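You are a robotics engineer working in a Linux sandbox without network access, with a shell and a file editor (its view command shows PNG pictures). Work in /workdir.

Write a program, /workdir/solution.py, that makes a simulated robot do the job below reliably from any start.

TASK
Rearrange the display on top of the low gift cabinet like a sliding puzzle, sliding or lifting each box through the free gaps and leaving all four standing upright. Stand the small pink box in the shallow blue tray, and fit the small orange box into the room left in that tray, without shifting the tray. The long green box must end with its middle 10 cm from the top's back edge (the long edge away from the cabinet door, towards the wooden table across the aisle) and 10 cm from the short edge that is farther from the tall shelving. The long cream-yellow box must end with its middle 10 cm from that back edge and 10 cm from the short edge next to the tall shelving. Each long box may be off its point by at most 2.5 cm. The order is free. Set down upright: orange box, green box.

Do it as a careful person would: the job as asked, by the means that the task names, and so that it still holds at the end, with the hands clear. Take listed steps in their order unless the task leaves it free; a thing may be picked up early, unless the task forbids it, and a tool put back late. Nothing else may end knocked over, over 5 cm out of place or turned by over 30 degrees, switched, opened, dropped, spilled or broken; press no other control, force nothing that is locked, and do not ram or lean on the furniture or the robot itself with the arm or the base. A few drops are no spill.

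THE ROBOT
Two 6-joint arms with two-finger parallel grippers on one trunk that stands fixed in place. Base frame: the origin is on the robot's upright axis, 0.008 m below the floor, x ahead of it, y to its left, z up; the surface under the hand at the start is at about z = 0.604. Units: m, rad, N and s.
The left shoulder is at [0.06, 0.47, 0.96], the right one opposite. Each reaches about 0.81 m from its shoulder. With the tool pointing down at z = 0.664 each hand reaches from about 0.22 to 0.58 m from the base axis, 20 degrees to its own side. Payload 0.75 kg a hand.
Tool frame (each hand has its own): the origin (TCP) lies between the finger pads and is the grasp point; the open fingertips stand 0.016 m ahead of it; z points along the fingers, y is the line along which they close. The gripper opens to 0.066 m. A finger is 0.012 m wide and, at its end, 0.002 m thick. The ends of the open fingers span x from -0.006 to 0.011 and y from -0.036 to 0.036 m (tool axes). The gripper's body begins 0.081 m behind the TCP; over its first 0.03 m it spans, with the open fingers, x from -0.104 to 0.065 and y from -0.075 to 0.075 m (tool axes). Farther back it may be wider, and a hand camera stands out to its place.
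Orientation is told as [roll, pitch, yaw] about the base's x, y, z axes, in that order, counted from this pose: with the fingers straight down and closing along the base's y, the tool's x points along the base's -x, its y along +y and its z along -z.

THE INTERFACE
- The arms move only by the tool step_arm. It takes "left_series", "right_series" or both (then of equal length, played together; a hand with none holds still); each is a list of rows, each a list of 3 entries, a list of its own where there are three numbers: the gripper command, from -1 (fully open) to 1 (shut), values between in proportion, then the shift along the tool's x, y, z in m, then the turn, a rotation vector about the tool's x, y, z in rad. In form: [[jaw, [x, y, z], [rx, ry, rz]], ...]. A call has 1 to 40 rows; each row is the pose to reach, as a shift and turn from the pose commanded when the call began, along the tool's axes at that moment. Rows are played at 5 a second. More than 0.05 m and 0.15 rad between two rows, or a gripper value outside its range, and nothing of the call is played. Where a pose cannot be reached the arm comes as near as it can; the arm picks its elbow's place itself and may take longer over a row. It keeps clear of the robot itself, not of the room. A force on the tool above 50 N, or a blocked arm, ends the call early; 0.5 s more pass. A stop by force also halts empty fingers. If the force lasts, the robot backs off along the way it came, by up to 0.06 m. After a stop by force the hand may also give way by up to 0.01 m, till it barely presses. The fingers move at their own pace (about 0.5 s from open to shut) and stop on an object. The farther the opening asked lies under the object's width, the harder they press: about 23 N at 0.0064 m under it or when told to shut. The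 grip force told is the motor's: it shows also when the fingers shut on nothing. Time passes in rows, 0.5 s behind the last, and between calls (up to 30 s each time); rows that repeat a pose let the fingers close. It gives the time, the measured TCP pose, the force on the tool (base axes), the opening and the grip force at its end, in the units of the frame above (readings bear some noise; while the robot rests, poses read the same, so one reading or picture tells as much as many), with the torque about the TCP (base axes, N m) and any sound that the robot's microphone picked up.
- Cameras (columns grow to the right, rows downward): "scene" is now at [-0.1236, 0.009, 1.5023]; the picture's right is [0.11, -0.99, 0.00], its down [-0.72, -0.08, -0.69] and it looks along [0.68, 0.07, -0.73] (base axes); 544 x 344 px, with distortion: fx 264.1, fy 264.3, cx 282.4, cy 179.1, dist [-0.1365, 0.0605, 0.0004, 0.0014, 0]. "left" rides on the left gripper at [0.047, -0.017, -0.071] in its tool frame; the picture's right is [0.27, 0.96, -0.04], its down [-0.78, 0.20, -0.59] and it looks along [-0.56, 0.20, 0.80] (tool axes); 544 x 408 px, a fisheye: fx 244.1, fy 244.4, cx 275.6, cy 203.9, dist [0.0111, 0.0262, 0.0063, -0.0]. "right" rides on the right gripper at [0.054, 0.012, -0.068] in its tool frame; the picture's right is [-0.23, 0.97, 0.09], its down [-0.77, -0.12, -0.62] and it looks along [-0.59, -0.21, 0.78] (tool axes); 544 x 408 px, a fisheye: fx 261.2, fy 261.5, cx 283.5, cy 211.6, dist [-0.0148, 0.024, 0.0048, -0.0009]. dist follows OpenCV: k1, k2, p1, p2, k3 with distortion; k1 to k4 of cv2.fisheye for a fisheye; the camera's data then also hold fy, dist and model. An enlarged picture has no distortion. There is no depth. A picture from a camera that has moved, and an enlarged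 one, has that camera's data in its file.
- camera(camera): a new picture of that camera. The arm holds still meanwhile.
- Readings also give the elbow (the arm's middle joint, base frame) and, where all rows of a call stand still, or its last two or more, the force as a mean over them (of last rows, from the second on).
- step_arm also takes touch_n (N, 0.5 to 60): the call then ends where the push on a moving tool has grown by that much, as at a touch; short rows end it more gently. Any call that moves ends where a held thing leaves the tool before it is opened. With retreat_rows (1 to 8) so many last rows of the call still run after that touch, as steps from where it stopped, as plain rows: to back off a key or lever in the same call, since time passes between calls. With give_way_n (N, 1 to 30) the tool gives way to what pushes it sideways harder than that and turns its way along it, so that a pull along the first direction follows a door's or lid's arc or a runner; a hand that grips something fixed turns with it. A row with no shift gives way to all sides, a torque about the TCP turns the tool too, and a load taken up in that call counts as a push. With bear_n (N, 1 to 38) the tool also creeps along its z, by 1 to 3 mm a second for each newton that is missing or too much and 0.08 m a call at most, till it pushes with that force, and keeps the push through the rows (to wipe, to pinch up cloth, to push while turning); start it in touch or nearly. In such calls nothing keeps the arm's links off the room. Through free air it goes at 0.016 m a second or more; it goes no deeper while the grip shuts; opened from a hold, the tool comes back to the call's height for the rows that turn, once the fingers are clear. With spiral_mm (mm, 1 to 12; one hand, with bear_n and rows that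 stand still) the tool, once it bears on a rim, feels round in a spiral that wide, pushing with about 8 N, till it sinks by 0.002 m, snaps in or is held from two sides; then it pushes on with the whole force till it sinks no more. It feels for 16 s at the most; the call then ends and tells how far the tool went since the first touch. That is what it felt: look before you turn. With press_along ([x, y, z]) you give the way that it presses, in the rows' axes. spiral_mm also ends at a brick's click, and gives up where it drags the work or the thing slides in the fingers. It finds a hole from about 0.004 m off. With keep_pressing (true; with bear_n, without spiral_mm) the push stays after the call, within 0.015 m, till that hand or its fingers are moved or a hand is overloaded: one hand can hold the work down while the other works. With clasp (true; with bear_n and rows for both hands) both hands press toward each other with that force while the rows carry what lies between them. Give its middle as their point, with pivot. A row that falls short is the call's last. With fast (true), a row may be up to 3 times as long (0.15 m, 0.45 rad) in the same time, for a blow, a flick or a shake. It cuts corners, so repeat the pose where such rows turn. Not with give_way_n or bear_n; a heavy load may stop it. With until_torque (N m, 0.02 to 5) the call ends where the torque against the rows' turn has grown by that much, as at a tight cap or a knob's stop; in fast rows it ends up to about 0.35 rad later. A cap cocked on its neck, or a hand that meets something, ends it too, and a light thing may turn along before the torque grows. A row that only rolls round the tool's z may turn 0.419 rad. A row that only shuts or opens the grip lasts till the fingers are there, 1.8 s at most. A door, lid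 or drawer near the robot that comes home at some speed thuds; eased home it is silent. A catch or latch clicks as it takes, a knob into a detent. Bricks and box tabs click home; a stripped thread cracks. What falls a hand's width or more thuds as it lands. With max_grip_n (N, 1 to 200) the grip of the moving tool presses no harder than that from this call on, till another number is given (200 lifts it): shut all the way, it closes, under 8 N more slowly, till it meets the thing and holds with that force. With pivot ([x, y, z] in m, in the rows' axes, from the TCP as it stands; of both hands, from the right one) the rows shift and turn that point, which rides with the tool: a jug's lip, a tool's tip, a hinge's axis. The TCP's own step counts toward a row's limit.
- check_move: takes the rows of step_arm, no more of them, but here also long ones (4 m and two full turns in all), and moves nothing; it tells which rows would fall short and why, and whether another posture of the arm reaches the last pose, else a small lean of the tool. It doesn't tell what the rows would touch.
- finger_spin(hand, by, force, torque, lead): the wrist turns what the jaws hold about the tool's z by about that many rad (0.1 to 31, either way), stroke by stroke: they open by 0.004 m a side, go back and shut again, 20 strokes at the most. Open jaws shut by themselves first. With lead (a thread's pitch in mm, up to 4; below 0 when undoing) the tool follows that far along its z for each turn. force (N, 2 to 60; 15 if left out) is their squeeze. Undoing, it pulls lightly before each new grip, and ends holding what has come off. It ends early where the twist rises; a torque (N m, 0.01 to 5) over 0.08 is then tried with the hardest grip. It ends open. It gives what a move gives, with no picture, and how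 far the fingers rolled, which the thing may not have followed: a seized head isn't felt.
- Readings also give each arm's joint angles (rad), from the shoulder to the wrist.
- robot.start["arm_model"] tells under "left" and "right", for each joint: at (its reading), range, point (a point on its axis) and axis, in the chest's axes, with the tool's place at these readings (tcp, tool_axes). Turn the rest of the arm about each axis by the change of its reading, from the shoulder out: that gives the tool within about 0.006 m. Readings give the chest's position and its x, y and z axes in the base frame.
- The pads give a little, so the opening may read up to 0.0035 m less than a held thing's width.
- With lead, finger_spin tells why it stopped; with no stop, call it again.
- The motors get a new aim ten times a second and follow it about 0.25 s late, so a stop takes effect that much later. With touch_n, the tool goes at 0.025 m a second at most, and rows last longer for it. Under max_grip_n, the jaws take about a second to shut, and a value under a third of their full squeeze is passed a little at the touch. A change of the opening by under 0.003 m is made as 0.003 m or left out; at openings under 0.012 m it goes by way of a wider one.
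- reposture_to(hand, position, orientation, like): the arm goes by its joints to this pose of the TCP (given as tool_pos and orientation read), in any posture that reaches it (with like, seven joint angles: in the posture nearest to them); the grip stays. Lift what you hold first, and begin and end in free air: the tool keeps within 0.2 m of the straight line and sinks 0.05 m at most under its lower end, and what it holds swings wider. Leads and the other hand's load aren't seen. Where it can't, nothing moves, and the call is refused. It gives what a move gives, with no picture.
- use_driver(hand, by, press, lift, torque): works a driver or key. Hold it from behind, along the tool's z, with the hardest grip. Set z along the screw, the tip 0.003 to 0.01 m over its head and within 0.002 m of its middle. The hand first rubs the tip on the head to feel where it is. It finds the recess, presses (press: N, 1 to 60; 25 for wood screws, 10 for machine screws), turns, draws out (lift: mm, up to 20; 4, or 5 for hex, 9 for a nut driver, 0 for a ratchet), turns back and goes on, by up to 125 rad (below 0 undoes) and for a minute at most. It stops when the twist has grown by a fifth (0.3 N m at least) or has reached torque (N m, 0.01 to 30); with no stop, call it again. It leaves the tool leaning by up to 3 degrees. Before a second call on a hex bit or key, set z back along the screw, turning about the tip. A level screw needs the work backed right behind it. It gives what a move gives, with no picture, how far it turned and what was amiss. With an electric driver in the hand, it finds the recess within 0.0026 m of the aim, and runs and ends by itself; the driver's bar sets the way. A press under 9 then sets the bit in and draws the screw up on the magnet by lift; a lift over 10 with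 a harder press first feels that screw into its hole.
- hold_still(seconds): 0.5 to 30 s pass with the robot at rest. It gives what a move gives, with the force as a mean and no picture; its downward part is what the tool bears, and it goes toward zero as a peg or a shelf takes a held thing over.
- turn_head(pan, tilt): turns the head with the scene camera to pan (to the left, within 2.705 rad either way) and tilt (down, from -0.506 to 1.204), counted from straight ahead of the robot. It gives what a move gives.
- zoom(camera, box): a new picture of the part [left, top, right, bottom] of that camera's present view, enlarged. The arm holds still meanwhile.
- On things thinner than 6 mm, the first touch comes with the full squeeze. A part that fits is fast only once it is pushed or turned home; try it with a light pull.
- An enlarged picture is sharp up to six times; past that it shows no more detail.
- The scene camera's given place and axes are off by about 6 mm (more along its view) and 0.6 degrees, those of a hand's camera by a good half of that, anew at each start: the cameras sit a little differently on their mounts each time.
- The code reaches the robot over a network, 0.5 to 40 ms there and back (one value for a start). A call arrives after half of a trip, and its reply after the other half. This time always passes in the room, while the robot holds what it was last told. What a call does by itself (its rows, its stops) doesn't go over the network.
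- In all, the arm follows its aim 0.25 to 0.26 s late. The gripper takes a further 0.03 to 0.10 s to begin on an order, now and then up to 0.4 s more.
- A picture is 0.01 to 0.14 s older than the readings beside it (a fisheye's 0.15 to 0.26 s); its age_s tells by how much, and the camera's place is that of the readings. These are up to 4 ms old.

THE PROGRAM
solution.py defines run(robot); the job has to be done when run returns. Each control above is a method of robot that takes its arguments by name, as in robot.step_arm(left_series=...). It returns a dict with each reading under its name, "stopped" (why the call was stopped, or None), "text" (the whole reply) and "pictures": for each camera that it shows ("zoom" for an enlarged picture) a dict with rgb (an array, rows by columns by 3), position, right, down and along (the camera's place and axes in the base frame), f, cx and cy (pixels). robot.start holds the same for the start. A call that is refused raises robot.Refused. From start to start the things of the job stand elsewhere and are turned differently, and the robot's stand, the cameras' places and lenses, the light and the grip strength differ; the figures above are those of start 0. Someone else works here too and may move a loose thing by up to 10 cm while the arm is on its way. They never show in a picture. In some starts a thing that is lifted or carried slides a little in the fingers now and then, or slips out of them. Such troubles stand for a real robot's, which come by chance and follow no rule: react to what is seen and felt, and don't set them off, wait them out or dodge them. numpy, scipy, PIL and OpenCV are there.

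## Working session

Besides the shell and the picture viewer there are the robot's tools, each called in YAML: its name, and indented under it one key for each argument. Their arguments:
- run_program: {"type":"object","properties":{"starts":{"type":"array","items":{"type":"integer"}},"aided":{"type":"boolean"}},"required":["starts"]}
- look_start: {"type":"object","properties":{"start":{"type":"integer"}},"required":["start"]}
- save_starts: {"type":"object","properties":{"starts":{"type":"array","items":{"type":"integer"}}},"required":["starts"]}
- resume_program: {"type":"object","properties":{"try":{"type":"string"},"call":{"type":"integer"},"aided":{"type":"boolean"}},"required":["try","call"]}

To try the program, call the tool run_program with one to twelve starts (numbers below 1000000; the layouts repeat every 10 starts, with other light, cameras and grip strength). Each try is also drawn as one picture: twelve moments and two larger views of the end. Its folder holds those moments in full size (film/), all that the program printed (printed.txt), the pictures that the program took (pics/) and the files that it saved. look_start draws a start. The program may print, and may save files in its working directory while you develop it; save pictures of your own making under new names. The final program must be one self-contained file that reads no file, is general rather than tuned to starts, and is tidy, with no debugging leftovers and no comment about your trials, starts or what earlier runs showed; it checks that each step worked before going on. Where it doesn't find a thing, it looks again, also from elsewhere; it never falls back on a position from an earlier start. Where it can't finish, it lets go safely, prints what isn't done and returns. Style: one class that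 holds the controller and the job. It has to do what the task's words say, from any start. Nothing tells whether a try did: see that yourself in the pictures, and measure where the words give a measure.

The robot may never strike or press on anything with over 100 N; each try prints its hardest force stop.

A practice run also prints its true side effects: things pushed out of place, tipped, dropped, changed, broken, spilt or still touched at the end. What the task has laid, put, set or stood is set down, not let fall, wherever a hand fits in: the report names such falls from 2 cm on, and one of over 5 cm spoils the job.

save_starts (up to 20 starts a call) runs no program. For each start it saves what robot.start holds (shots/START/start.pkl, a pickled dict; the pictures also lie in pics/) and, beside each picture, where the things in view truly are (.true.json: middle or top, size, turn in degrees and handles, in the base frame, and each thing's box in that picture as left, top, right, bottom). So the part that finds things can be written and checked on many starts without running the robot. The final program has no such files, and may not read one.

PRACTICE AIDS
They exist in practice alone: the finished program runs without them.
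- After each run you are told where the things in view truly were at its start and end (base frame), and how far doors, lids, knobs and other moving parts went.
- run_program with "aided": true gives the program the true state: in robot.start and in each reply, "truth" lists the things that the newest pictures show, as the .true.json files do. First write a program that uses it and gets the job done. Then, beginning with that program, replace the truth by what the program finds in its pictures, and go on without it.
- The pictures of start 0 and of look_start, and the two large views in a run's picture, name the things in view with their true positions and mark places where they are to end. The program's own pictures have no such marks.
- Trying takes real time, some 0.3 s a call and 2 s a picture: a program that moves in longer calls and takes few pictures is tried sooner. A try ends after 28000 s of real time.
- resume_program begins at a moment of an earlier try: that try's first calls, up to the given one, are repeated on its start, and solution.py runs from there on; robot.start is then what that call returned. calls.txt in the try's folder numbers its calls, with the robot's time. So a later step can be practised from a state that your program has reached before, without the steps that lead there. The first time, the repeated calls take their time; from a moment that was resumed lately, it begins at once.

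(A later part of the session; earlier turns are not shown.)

run_program:
  starts: [0]
  aided: true

```text
start 0: the program ran to its end; ended at 19 s after 29 calls; force stops 0; side effects: none; picture: runs/003_start0/film.png
truly, at the start (base frame, m): jelly mix box middle [0.332, 0.121, 0.657], turned -93.0 degrees; coin dish middle [0.464, 0.086, 0.611], turned -179.0 degrees; pudding mix box middle [0.334, 0.014, 0.657], turned -83.0 degrees; butter biscuits box middle [0.348, -0.137, 0.662], turned -72.0 degrees; gift cabinet top top [0.43, 0.094, 0.604], turned -89.0 degrees; matcha wafers box middle [0.31, 0.278, 0.662], turned -89.0 degrees
truly, at the end (base frame, m): jelly mix box middle [0.332, 0.121, 0.657], turned -93.0 degrees; coin dish middle [0.464, 0.086, 0.611], turned -179.0 degrees; pudding mix box middle [0.334, 0.014, 0.657], turned -83.0 degrees; butter biscuits box middle [0.348, -0.137, 0.662], turned -72.0 degrees; gift cabinet top top [0.43, 0.094, 0.604], turned -89.0 degrees; matcha wafers box middle [0.31, 0.278, 0.662], turned -89.0 degrees; bath salts pouch middle [0.718, -0.447, 0.845], turned -63.0 degrees; tissues box middle [0.696, -0.492, 1.047], turned -88.0 degrees; tissues box middle [0.696, -0.492, 1.105], turned -89.0 degrees; tissues box middle [0.696, -0.492, 1.163], turned -90.0 degrees
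truly, parts that move: gift cabinet door turns from 0 (shut) to 105 (open) degrees: 0 at the start, 0 to 0 on the way, 0 at the end
t [0.484, 0.287, 0.8] -1.57 0 got [0.4813, 0.2848, 0.7862] [-0.03, 0.009, -1.575] [15.3, -7.5, -6.2]
camera {'camera': 'left'} ['left'] 0.66 None None
zoom {'camera': 'scene', 'box': [185, 100, 380, 240]} ['zoom'] 0.35 None None
zoom {'camera': 'left', 'box': [100, 50, 444, 308]} ['zoom'] 0.61 None None
{'position': array([0.4655, 0.3313, 0.8581]), 'right': array([0.9619, 0.273 , 0.0151]), 'down': array([ 0.2139, -0.7854,  0.5809]), 'along': array([ 0.1704, -0.5555, -0.8138]), 'f': 280.0, 'cx': 279.8, 'cy': 318.1, 'age_s': 0.188, 'rgb': (544, 544, 3)}
check_move {} [] 0.12 None None
{'stopped': None, 'text': 'left hand would fall short: row 2 (row 2: joint 2 at its end (1 is at the shoulder); short by 0.152 m and 0.0 rad; no clear posture reaches the last pose from here)', 'left hand would fall short': 'row 2 (row 2: joint 2 at its end (1 is at the shoulder); short by 0.152 m and 0.0 rad; no clear posture reaches the last pose from here)', 'truth': [{'name': 'jelly mix box', 'centre': [0.332, 0.121, 0.657], 'size': [0.082, 0.043, 0.106], 'yaw': -93.0, 'tilt': 0, 'foot_top_z': [0.604, 0.71]}, {'name': 'coin dish', 'centre': [0.464, 0.086, 0.611], 'size': [0.164, 0.106, 0.013], 'yaw': -179.0, 'tilt': 0, 'foot_top_z': [0.604, 0.618]}, {'name': 'pudding mix box', 'centre': [0.334, 0.014, 0.657], 'size': [0.082, 0.043, 0.106], 'yaw': -83.0, 'tilt': 0, 'foot_top_z': [0.604, 0.71]}, {'name': 'butter biscuits box', 'centre': [0.348, -0.137, 0.662], 'size': [0.164, 0.048, 0.115], 'yaw': -72.0, 'tilt': 0, 'foot_top_z': [0.604, 0.72]}, {'name': 'gift cabinet top', 'top': [0.43, 0.094, 0.604], 'size': [0.539, 0.27], 'yaw': -89.0}, {'name': 'matcha wafers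 box', 'centre': [0.31, 0.278, 0.662], 'size': [0.164, 0.048, 0.115], 'yaw': -89.0, 'tilt': 0, 'foot_top_z': [0.604, 0.72]}, {'name': 'bath salts pouch', 'centre': [0.718, -0.447, 0.845], 'size': [0.135, 0.058, 0.212], 'yaw': -63.0, 'tilt': 0, 'foot_top_z': [0.739, 0.951]}, {'name': 'tissues box', 'centre': [0.696, -0.492, 1.047], 'size': [0.226, 0.111, 0.058], 'yaw': -88.0, 'tilt': 0, 'foot_top_z': [1.018, 1.076]}, {'name': 'tissues box', 'centre': [0.696, -0.492, 1.105], 'size': [0.226, 0.111, 0.058], 'yaw': -89.0, 'tilt': 0, 'foot_top_z': [1.076, 1.134]}, {'name': 'tissues box', 'centre': [0.696, -0.492, 1.163], 'size': [0.226, 0.111, 0.058], 'yaw': -90.0, 'tilt': 0, 'foot_top_z': [1.134, 1.191]}], 'pictures': {}, 'call': ('check_move', {'left_series': [[-1, [0, 0.1, 0], [0, 0, 0]], [-1, [0, 0.3, 0], [0, 0, 0]]]})}
```

```bash
cd /workdir; ls runs/003_start0 runs/003_start0/pics; cut -c1-400 runs/003_start0/printed.txt; cat runs/003_start0/calls.txt | cut -c1-200 | head; df -h .
```

```text
runs/003_start0:
calls.txt
film
film.png
log.pkl
pics
printed.txt
solution.py

runs/003_start0/pics:
000_left.json
000_left.png
000_right.json
000_right.png
000_scene.json
000_scene.png
005_scene.json
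005_scene.png
006_zoom.json
006_zoom.png
007_zoom.json
007_zoom.png
009_left.json
009_left.png
010_zoom.json
010_zoom.png
013_left.json
013_left.png
014_zoom.json
014_zoom.png
016_left.json
016_left.png
017_zoom.json
017_zoom.png
019_left.json
019_left.png
020_zoom.json
020_zoom.png
022_left.json
022_left.png
023_zoom.json
023_zoom.png
026_left.json
026_left.png
027_zoom.json
027_zoom.png
029_left.json
029_left.png
030_zoom.json
030_zoom.png
031_zoom.json
031_zoom.png
step_arm {} [] 2.91 1.7 None
   want [0.35, 0.5, 0.92] 0 0 got [0.353, 0.498, 0.9175] [-0.003, 0.007, -0.007] [12.2, 0.5, -2.0]
time: 1.7
left_tool_pos: [0.353, 0.498, 0.9175]
left_orientation: [-0.003, 0.007, -0.007]
left_force: [12.2, 0.5, -2.0]
left_ft_torque: [0.08, -0.3, 0.01]
left_finger_gap: 0.066
left_grasp_force: 0.0
left_joint angles: [-0.098, -0.084, 0.0, 2.166, 0.003, 1.066, -0.106]
left_elbow: [0.094, 0.4732, 1.2641]
right_tool_pos: [0.3989, -0.1218, 0.862]
right_orientation: [-0.005, 0.011, 0.002]
right_force: [1.0, 1.5, 0.5]
right_ft_torque: [-0.07, 0.01, 0.03]
right_finger_gap: 0.066
right_grasp_force: 0.1
right_joint angles: [0.798, 0.572, 0.0, 1.405, 0.003, 1.176, 0.794]
right_elbow: [0.2082, -0.318, 1.1797]
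left joints allow a turn about the tool's z of: [2.793, -3.142]
chest position: [0.0, 0.0001, 0.9601]
chest axes: [[1.0, 0.0, 0.0], [0.0, 1.0, 0.0], [0.0, 0.0, 1.0]]
head pan, tilt: [0.106, 0.815]
step_arm {} [] 3.04 4.1 None
   want [0.35, -0.35, 0.92] 0 0 got [0.3514, -0.3472, 0.9167] [0.0, 0.01, -0.002] [11.9, 5.5, -3.2]
turn_head {'pan': 0.17, 'tilt': 1.0} [] 1.24 5.2 None
time: 5.2
left_tool_pos: [0.3518, 0.499, 0.9174]
left_orientation: [-0.005, 0.007, -0.005]
left_force: [13.5, 0.1, -1.8]
left_ft_torque: [0.07, -0.22, -0.02]
left_finger_gap: 0.066
left_grasp_force: 0.1
left_joint angles: [-0.101, -0.087, 0.0, 2.169, 0.003, 1.068, -0.11]
left_elbow: [0.093, 0.473, 1.2642]
right_tool_pos: [0.3496, -0.349, 0.9172]
right_orientation: [0.002, 0.01, -0.002]
right_force: [13.2, 5.4, -1.0]
right_ft_torque: [-0.13, 0.35, -0.01]
right_finger_gap: 0.066
right_grasp_force: 0.0
right_joint angles: [0.393, -0.023, 0.0, 2.096, 0.005, 1.079, 0.391]
right_elbow: [0.1091, -0.4497, 1.2608]
chest position: [0.0, 0.0001, 0.9601]
chest axes: [[1.0, 0.0, 0.0], [0.0, 1.0, 0.0], [0.0, 0.0, 1.0]]
head pan, tilt: [0.169, 1.002]
camera {'camera': 'scene'} ['scene'] 0.69 None None
taken
zoom {'camera': 'scene', 'box': [185, 120, 380, 240]} ['zoom'] 0.47 None None
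2.72 times; it has an f, cx and cy of its own
{'position': array([-0.1353,  0.0123,  1.4878]), 'right': array([ 0.1682, -0.9857,  0.    ]), 'down': array([-0.83  , -0.1417, -0.5394]), 'along': array([ 0.5317,  0.0908, -0.842 ]), 'f': 718.6, 'cx': 272.1, 'cy': 170.2, 'age_s': 0.123, 'rgb': (346, 544, 3)}
zoom {'camera': 'scene', 'box': [240, 140, 330, 230]} ['zoom'] 0.35 None None
{'position': array([-0.1353,  0.0123,  1.4878]), 'right': array([ 0.1682, -0.9857,  0.    ]), 'down': array([-0.83  , -0.1417, -0.5394]), 'along': array([ 0.5317,  0.0908, -0.842 ]), 'f': 1006.8, 'cx': 261.9, 'cy': 150.0, 'age_s': 0.11, 'rgb': (346, 544, 3)}
step_arm {} [] 3.2 8.2 None
   want [0.3, 0.15, 0.9] 0 0.3 got [0.3013, 0.1552, 0.9012] [0.007, 0.279, 0.005] [-9.0, 11.7, -1.4]
camera {'camera': 'left'} ['left'] 0.78 None None
zoom {'camera': 'scene', 'box': [185, 100, 380, 240]} ['zoom'] 0.35 None None
step_arm {} [] 2.29 10.3 None
   want [0.33, 0.2, 0.85] -0.8 0 got [0.3273, 0.1969, 0.8419] [-0.002, 0.031, -0.796] [9.8, -12.2, -3.8]
camera {'camera': 'left'} ['left'] 0.92 None None
zoom {'camera': 'scene', 'box': [185, 100, 380, 240]} ['zoom'] 0.35 None None
step_arm {} [] 2.18 12.3 None
   want [0.31, 0.278, 0.8] -1.55 0 got [0.3119, 0.2765, 0.8006] [0.003, -0.009, -1.55] [9.5, -9.0, -5.3]
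camera {'camera': 'left'} ['left'] 0.79 None None
zoom {'camera': 'scene', 'box': [185, 100, 380, 240]} ['zoom'] 0.36 None None
step_arm {} [] 1.13 13.3 None
   want [0.31, 0.278, 0.76] -1.55 0 got [0.3148, 0.2748, 0.77] [0.021, -0.023, -1.551] [2.8, -2.6, 5.7]
camera {'camera': 'left'} ['left'] 0.7 None None
zoom {'camera': 'scene', 'box': [185, 100, 380, 240]} ['zoom'] 0.37 None None
step_arm {} [] 1.91 15.0 None
   want [0.332, 0.121, 0.76] -1.62 0 got [0.33, 0.1282, 0.7543] [-0.004, 0.014, -1.618] [-8.4, 11.5, 2.5]
camera {'camera': 'left'} ['left'] 0.69 None None
zoom {'camera': 'scene', 'box': [185, 100, 380, 240]} ['zoom'] 0.36 None None
step_arm {} [] 2.08 16.6 None
   want [0.46, 0.086, 0.8] -1.57 0 got [0.456, 0.083, 0.798] [-0.003, 0.004, -1.576] [-16.9, 14.9, 2.0]
camera {'camera': 'left'} ['left'] 0.93 None None
zoom {'camera': 'scene', 'box': [185, 100, 380, 240]} ['zoom'] 0.37 None None
step_arm {} [] 2.11 18.6 None
   want [0.484, 0.287, 0.8] -1.57 0 got [0.4813, 0.2848, 0.7862] [-0.03, 0.009, -1.575] [15.3, -7.5, -6.2]
camera {'camera': 'left'} ['left'] 0.66 None None
zoom {'camera': 'scene', 'box': [185, 100, 380, 240]} ['zoom'] 0.35 None None
zoom {'camera': 'left', 'box': [100, 50, 444, 308]} ['zoom'] 0.61 None None
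{'position': array([0.4655, 0.3313, 0.8581]), 'right': array([0.9619, 0.273 , 0.0151]), 'down': array([ 0.2139, -0.7854,  0.5809]), 'along': array([ 0.1704, -0.5555, -0.8138]), 'f': 280.0, 'cx': 279.8, 'cy': 318.1, 'age_s': 0.188, 'rgb': (544, 544, 3)}
check_move {} [] 0.12 None None
{'stopped': None, 'text': 'left hand would fall short: row 2 (row 2: joint 2 at its end (1 is at the shoulder); short by 0.152 m and 0.0 rad; no clear posture reaches the last pose from here)', 'left hand would fall short': 'row 2 (row 2: joint 2 at its end (1 is at the shoulder); short by 0.152 m and 0.0 rad; no clear posture reaches the last pose from here)', 'truth': [{'name': 'jelly mix box', 
1 1.7 s step_arm
2 4.1 s step_arm
3 5.2 s turn_head
4 5.2 s camera
5 5.2 s zoom
6 5.3 s zoom
7 8.2 s step_arm
8 8.2 s camera
9 8.2 s zoom
10 10.3 s step_arm
Filesystem      Size  Used Avail Use% Mounted on
/dev/vda        252G  1.4G   80G   2% /
```

View /workdir/runs/003_start0/film.png

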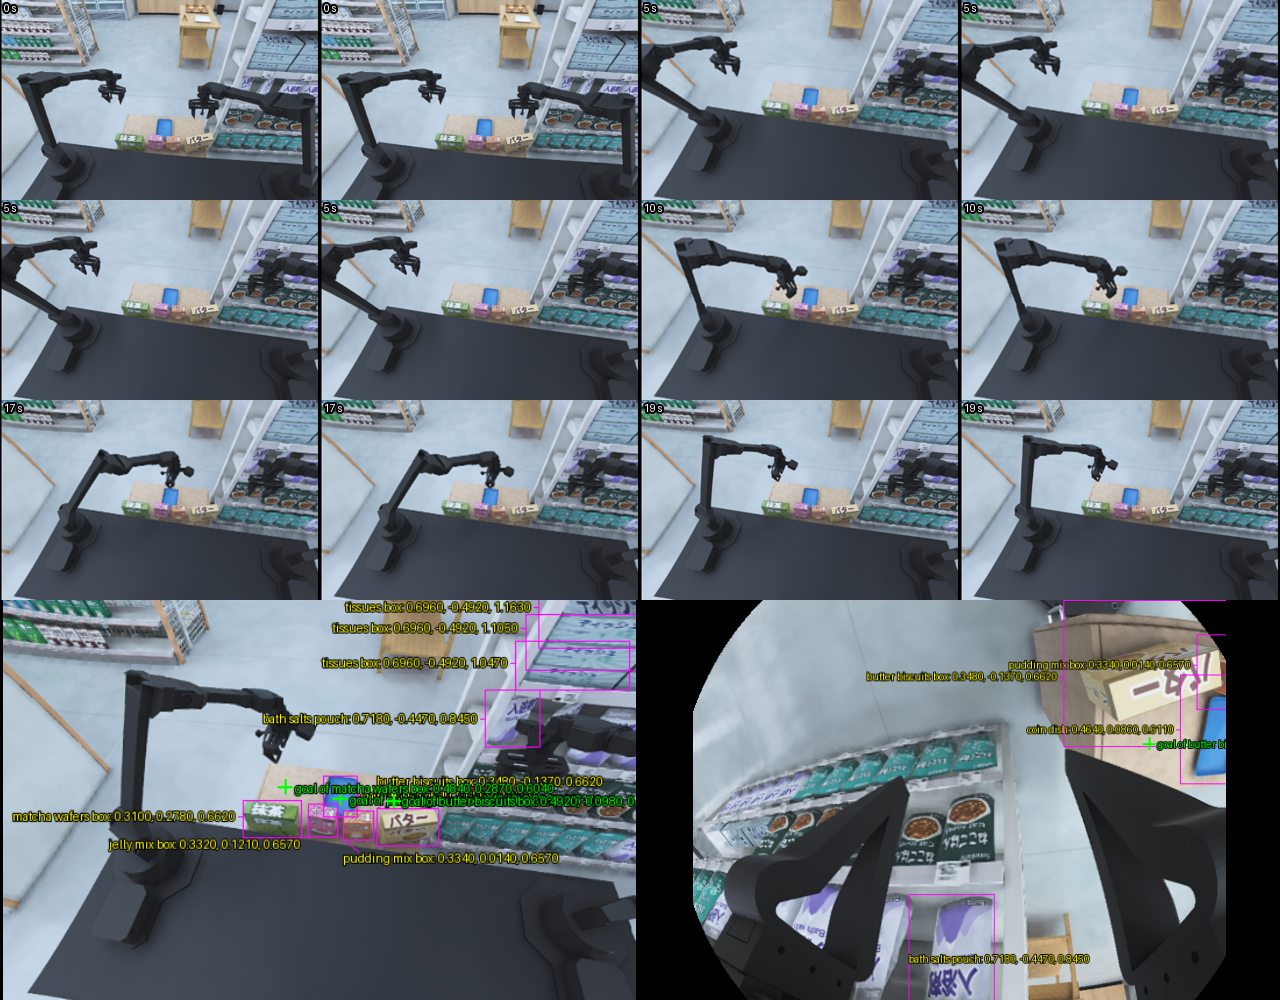

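```bash
cd /workdir; cat > mont.py <<'E'
import sys
from PIL import Image, ImageDraw
def mont(fs,out,cols=3,scale=1):
    ims=[Image.open(f).convert('RGB') if isinstance(f,str) else Image.fromarray(f) for f in fs]
    if scale!=1: ims=[i.resize((int(i.width*scale),int(i.height*scale)),Image.LANCZOS) for i in ims]
    w=max(i.width for i in ims);h=max(i.height for i in ims)
    W=Image.new('RGB',(w*min(cols,len(ims)),h*((len(ims)+cols-1)//cols)))
    for k,i in enumerate(ims):
        W.paste(i,(w*(k%cols),h*(k//cols)))
        if isinstance(fs[k],str): ImageDraw.Draw(W).text((w*(k%cols)+2,h*(k//cols)+2),'/'.join(fs[k].split('/')[-3:]),fill=(255,0,0))
    W.save(out)
if __name__=='__main__':
    mont(sys.argv[3:],'pics/a.png',int(sys.argv[1]),float(sys.argv[2]))
E
P=runs/003_start0/pics; python3 mont.py 3 1 $P/006_zoom.png $P/007_zoom.png $P/009_left.png $P/013_left.png $P/016_left.png $P/019_left.png $P/022_left.png $P/026_left.png $P/029_left.png $P/023_zoom.png $P/027_zoom.png $P/020_zoom.png
```

```text
(no output)
```

View /workdir/pics/a.png

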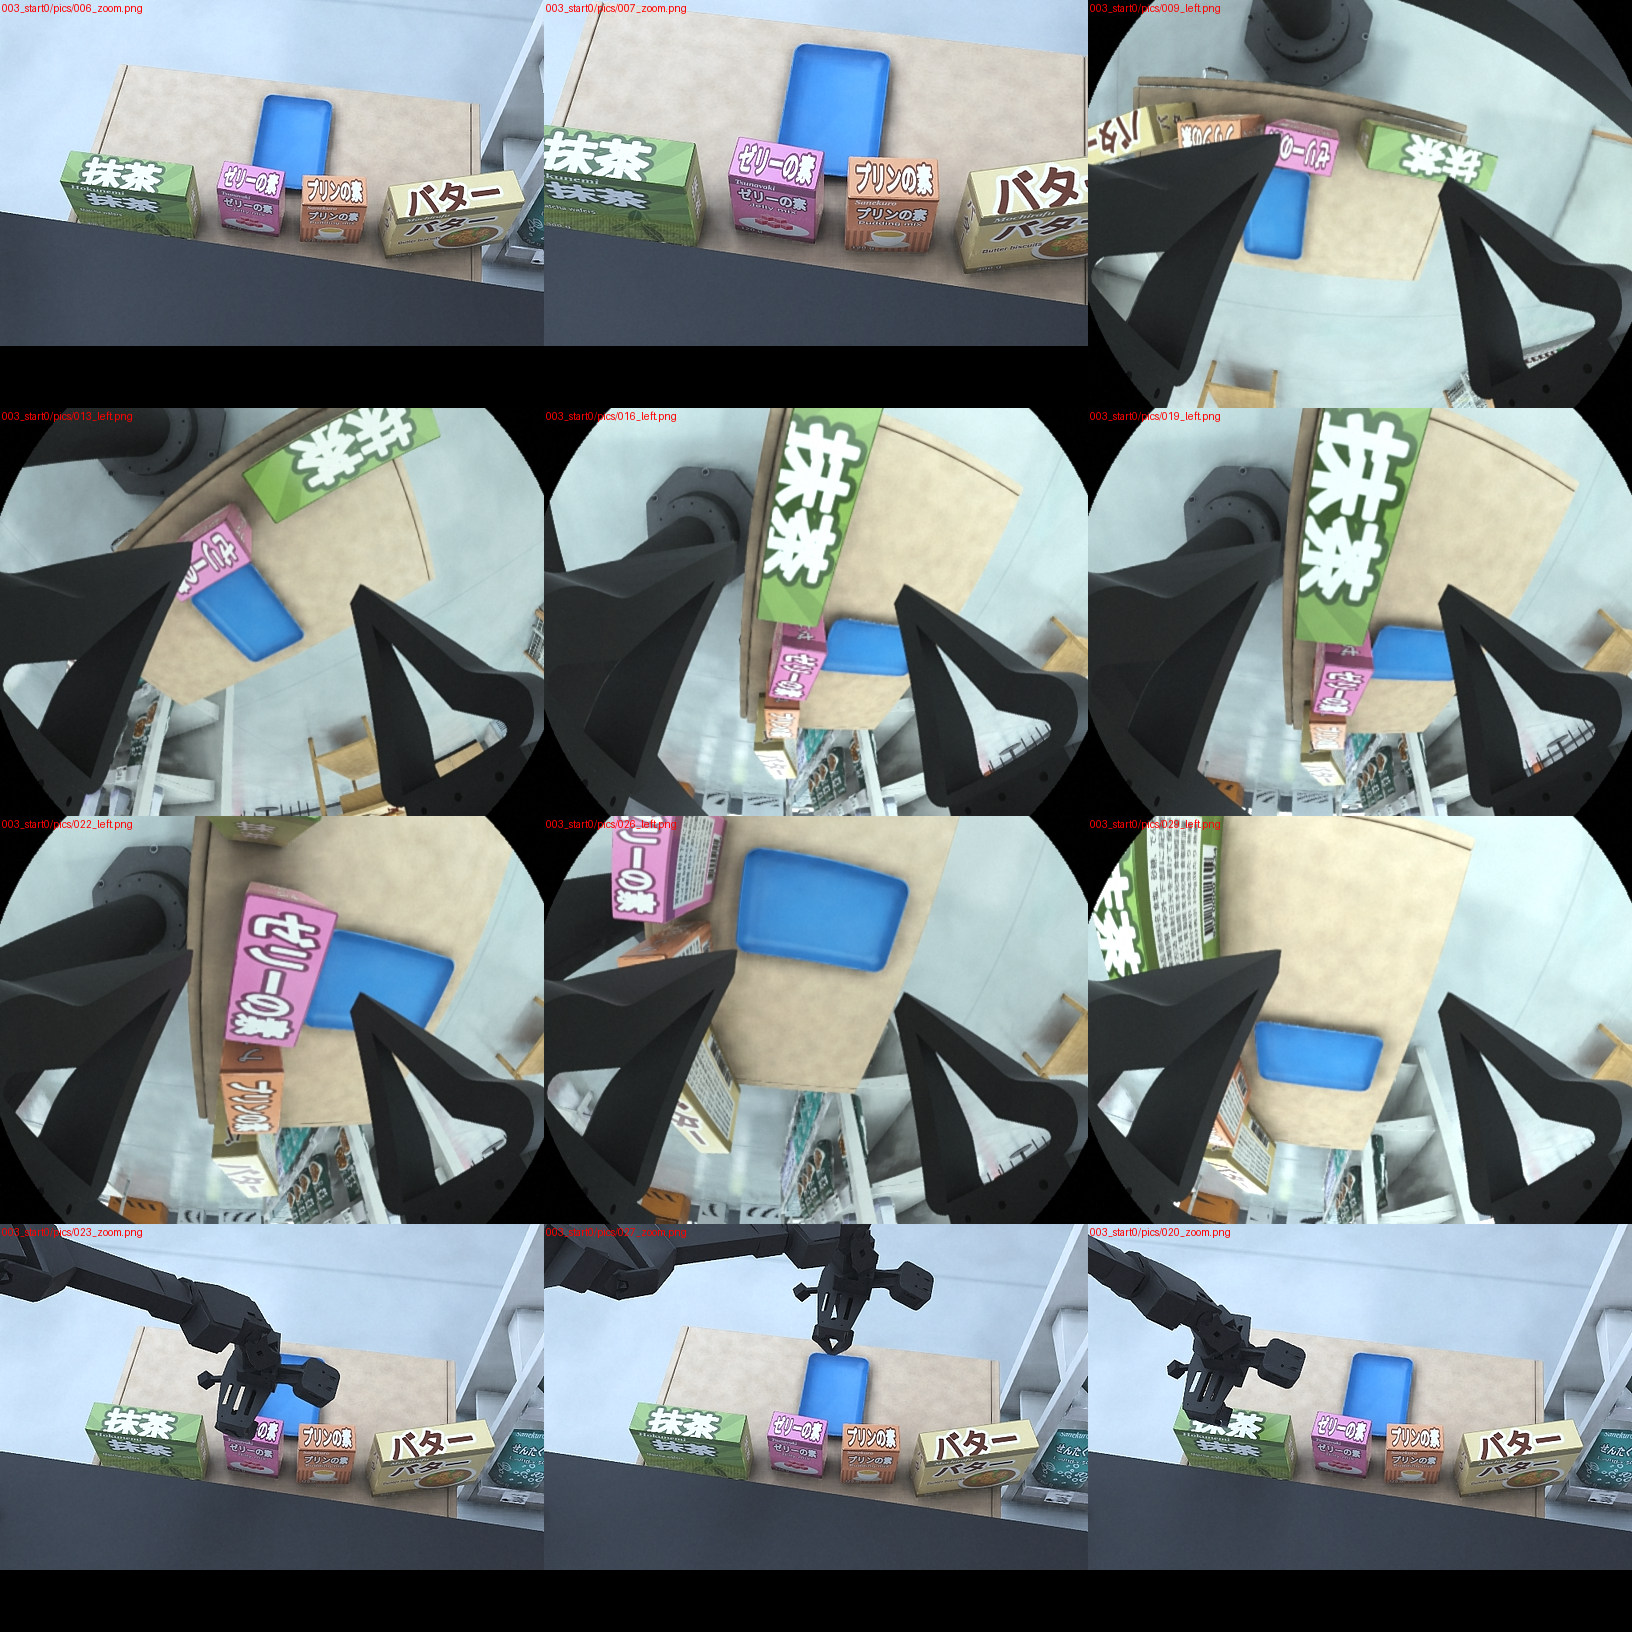

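```bash
cd /workdir; cat > dev0.py <<'E'
import numpy as np, cv2, pickle
def proj(p,P):
    R=np.array([p['right'],p['down'],p['along']]); X=(P-p['position'])@R.T
    m=p.get('model'); fy=p.get('fy',p['f'])
    if m=='fisheye':
        r=np.hypot(X[:,0],X[:,1])+1e-12; t=np.arctan2(r,X[:,2]); k=p['dist']
        td=t*(1+k[0]*t**2+k[1]*t**4+k[2]*t**6+k[3]*t**8); x=X[:,0]/r*td;y=X[:,1]/r*td
    else:
        x=X[:,0]/X[:,2];y=X[:,1]/X[:,2]
        if m=='radial':
            k1,k2,p1,p2,k3=p['dist'];r2=x*x+y*y;g=1+k1*r2+k2*r2**2+k3*r2**3
            x,y=x*g+2*p1*x*y+p2*(r2+2*x*x),y*g+p1*(r2+2*y*y)+2*p2*x*y
    return np.c_[p['f']*x+p['cx'],fy*y+p['cy']]
def boxlines(c,size,yaw):
    a=np.radians(yaw);R=np.array([[np.cos(a),-np.sin(a),0],[np.sin(a),np.cos(a),0],[0,0,1]])
    V=np.array([[x,y,z] for x in(-.5,.5) for y in(-.5,.5) for z in(-.5,.5)])*size@R.T+c
    return [np.linspace(V[i],V[j],12) for i in range(8) for j in range(i) if bin(i^j).count('1')==1]
def overlay(p,truth,k=2):
    im=cv2.resize(p['rgb'],None,fx=k,fy=k,interpolation=cv2.INTER_CUBIC)
    for t in truth:
        if 'top' in t:
            s=t['size'][0]/.56; L=boxlines(t['top'],[.6*s,.32*s,0],t['yaw'])
        else: L=boxlines(t['centre'],t['size'],t['yaw'])
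        for l in L: cv2.polylines(im,[((proj(p,l)+.5)*k*16-8).astype(np.int32)],False,(255,0,0),1,cv2.LINE_AA,4)
    return im
E
python3 -c "
from dev0 import *
from mont import mont
L=pickle.load(open('runs/003_start0/log.pkl','rb'))
T=L[0]['truth']
ps=[p for r in L[1:] for p in r['pictures'].values()]
mont([overlay(ps[i],T) for i in (1,3,11,13)],'pics/a.png',2,0.8)
"
```

```text
(no output)
```

View /workdir/pics/a.png

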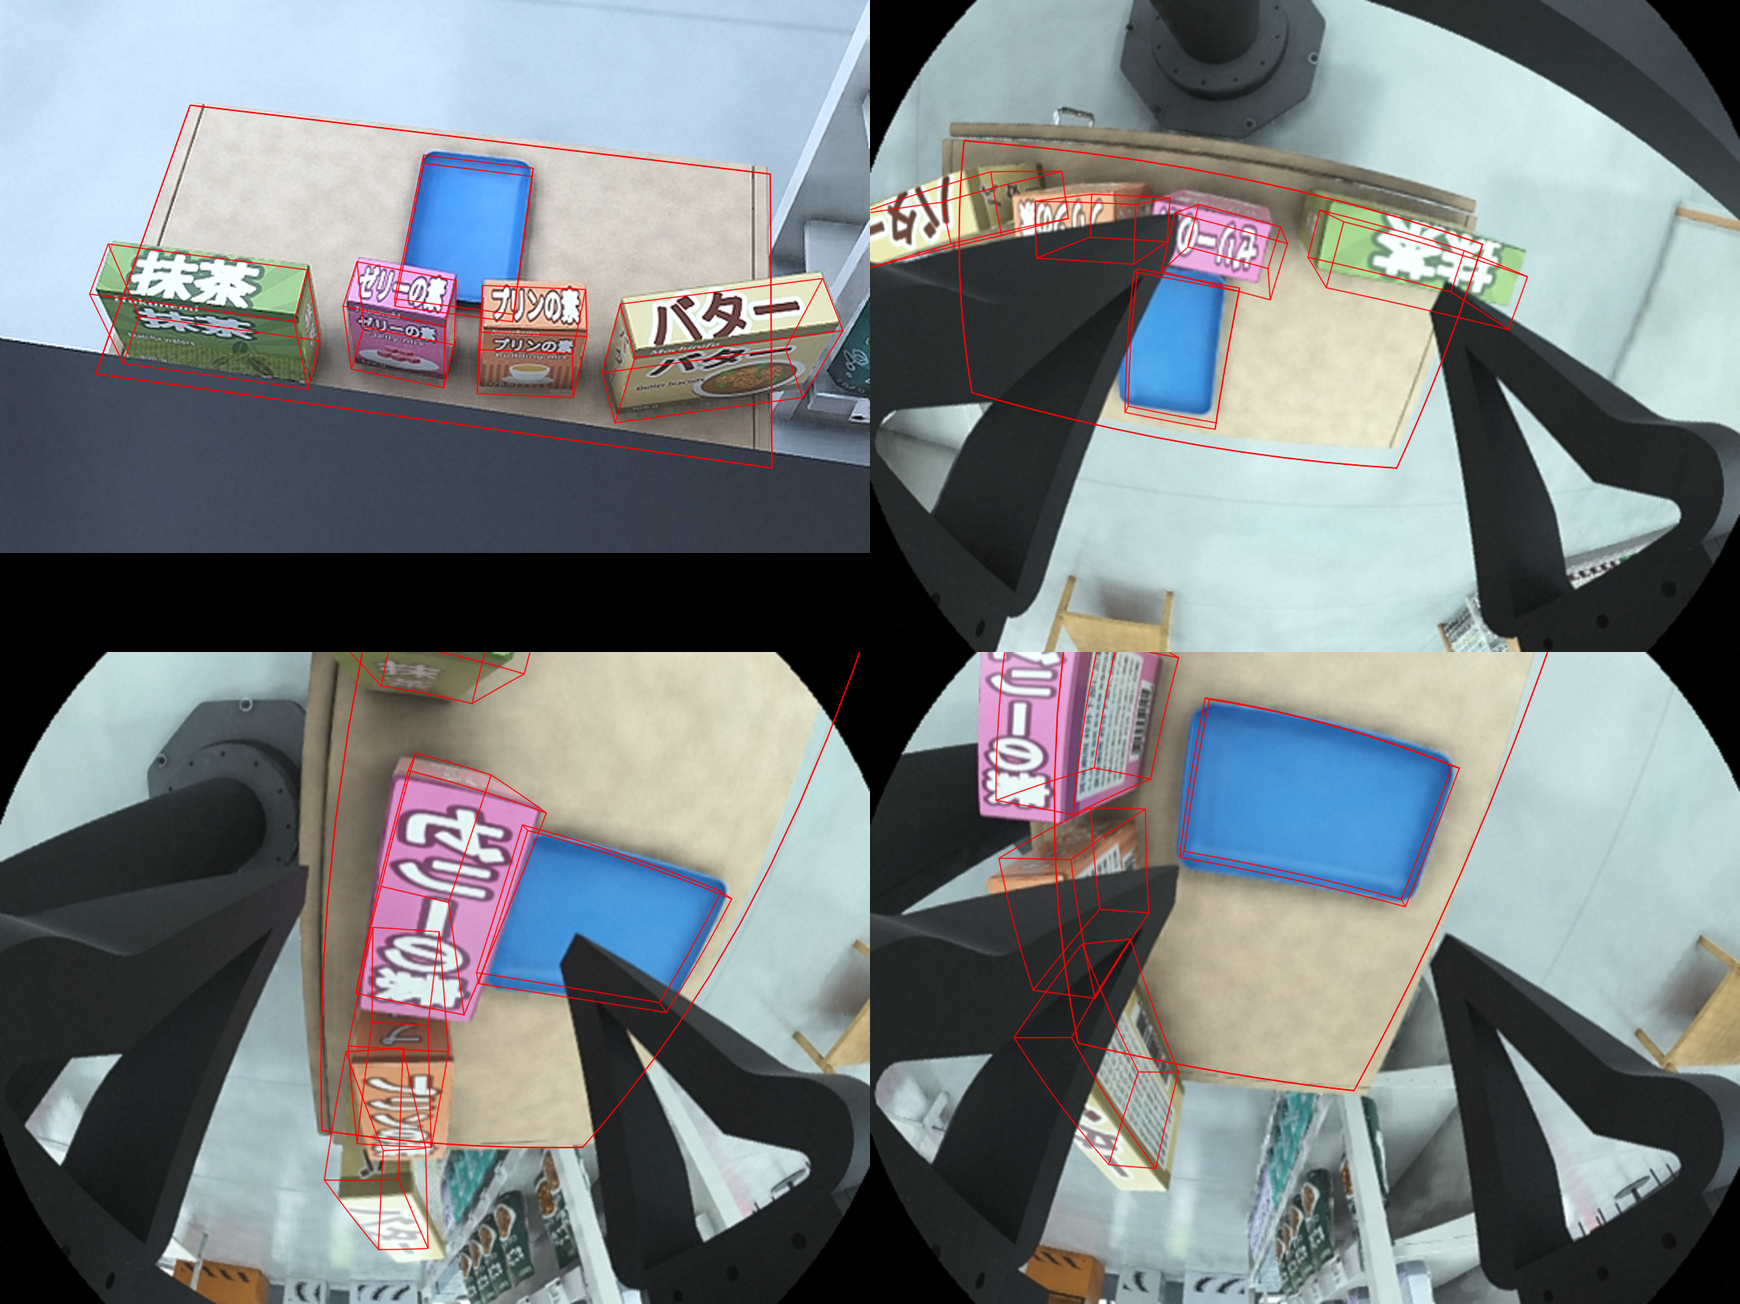

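```bash
cd /workdir; cat > solution.py <<'E'
import numpy as np, pickle
def run(robot):
    log=[robot.start]
    top=[t for t in robot.start['truth'] if 'top' in t][0]
    a=np.radians(top['yaw']);u=np.array([np.cos(a),np.sin(a)]);v=np.array([-u[1],u[0]])
    c=np.array(top['top'][:2]); s=c+0.4*u+0.25*v
    for p,tilt in ((c,0.95),(s,0.9),(s,0.4)):
        robot.turn_head(pan=float(np.arctan2(p[1],p[0]+0.19)),tilt=tilt)
        log.append(robot.camera(camera='scene'))
    pickle.dump(log,open('log.pkl','wb'))
E
```

```text
(no output)
```

run_program:
  starts: [3,4,6]
  aided: true

```text
start 3: the program ran to its end; ended at 4 s after 6 calls; force stops 0; side effects: none; picture: runs/004_start3/film.png
truly, at the start (base frame, m): jelly mix box middle [0.393, -0.013, 0.629], turned -89.0 degrees; coin dish middle [0.511, -0.061, 0.584], turned 165.0 degrees; pudding mix box middle [0.346, -0.124, 0.629], turned 56.0 degrees; butter biscuits box middle [0.44, -0.254, 0.634], turned -91.0 degrees; gift cabinet top top [0.472, -0.033, 0.578], turned -90.0 degrees; matcha wafers box middle [0.409, 0.185, 0.634], turned -84.0 degrees
truly, at the end (base frame, m): jelly mix box middle [0.393, -0.013, 0.629], turned -89.0 degrees; coin dish middle [0.511, -0.061, 0.584], turned 165.0 degrees; pudding mix box middle [0.346, -0.124, 0.629], turned 56.0 degrees; butter biscuits box middle [0.44, -0.254, 0.634], turned -91.0 degrees; gift cabinet top top [0.472, -0.033, 0.578], turned -90.0 degrees; matcha wafers box middle [0.409, 0.185, 0.634], turned -84.0 degrees

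start 4: the program ran to its end; ended at 4 s after 6 calls; force stops 0; side effects: none; picture: runs/004_start4/film.png
truly, at the start (base frame, m): jelly mix box middle [0.614, 0.416, 0.695], turned 118.0 degrees; coin dish middle [0.497, 0.449, 0.645], turned 78.0 degrees; pudding mix box middle [0.638, 0.537, 0.695], turned -16.0 degrees; butter biscuits box middle [0.543, 0.649, 0.7], turned 82.0 degrees; gift cabinet top top [0.514, 0.454, 0.638], turned 86.0 degrees; matcha wafers box middle [0.545, 0.242, 0.7], turned 78.0 degrees
truly, at the end (base frame, m): jelly mix box middle [0.614, 0.416, 0.695], turned 118.0 degrees; coin dish middle [0.497, 0.449, 0.645], turned 78.0 degrees; pudding mix box middle [0.638, 0.537, 0.695], turned -16.0 degrees; butter biscuits box middle [0.543, 0.649, 0.7], turned 82.0 degrees; gift cabinet top top [0.514, 0.454, 0.638], turned 86.0 degrees; matcha wafers box middle [0.545, 0.242, 0.7], turned 78.0 degrees

start 6: the program ran to its end; ended at 4 s after 6 calls; force stops 0; side effects: none; picture: runs/004_start6/film.png
truly, at the start (base frame, m): jelly mix box middle [0.538, -0.484, 0.713], turned -29.0 degrees; coin dish middle [0.43, -0.337, 0.661], turned -123.0 degrees; pudding mix box middle [0.632, -0.369, 0.713], turned 29.0 degrees; butter biscuits box middle [0.645, -0.245, 0.718], turned 54.0 degrees; gift cabinet top top [0.478, -0.356, 0.654], turned 51.0 degrees; matcha wafers box middle [0.418, -0.567, 0.718], turned 68.0 degrees
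truly, at the end (base frame, m): jelly mix box middle [0.538, -0.484, 0.713], turned -29.0 degrees; coin dish middle [0.43, -0.337, 0.661], turned -123.0 degrees; pudding mix box middle [0.632, -0.369, 0.713], turned 29.0 degrees; butter biscuits box middle [0.645, -0.245, 0.718], turned 54.0 degrees; gift cabinet top top [0.478, -0.356, 0.654], turned 51.0 degrees; matcha wafers box middle [0.418, -0.567, 0.718], turned 68.0 degrees
```

```bash
cd /workdir; cat > t1.py <<'E'
from dev0 import *
from mont import mont
ims=[]
for st in (3,4,6):
    L=pickle.load(open(f'runs/004_start{st}/log.pkl','rb'))
    T=L[0]['truth']; top=[t for t in T if 'top' in t][0]; s=top['size'][0]/.56
    a=np.radians(top['yaw']);u=np.array([np.cos(a),np.sin(a)]);v=np.array([-u[1],u[0]])
    u0,u1,v0,v1=0.36,1.2,0.20,0.56
    c=np.array(top['top'][:2])+s*((u0+u1)/2*u+(v0+v1)/2*v)
    T=[top,dict(centre=[*c,0.75],size=[s*(u1-u0),s*(v1-v0),1.5],yaw=top['yaw']),dict(centre=[0,0,0.83],size=[0.36,1.2,0],yaw=0)]
    ims+=[overlay(r['pictures']['scene'],T) for r in L[2:]]
mont(ims,'pics/a.png',2,0.8)
E
python3 t1.py
```

```text
/workdir/dev0.py:24: RuntimeWarning: invalid value encountered in cast
  for l in L: cv2.polylines(im,[((proj(p,l)+.5)*k*16-8).astype(np.int32)],False,(255,0,0),1,cv2.LINE_AA,4)
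```

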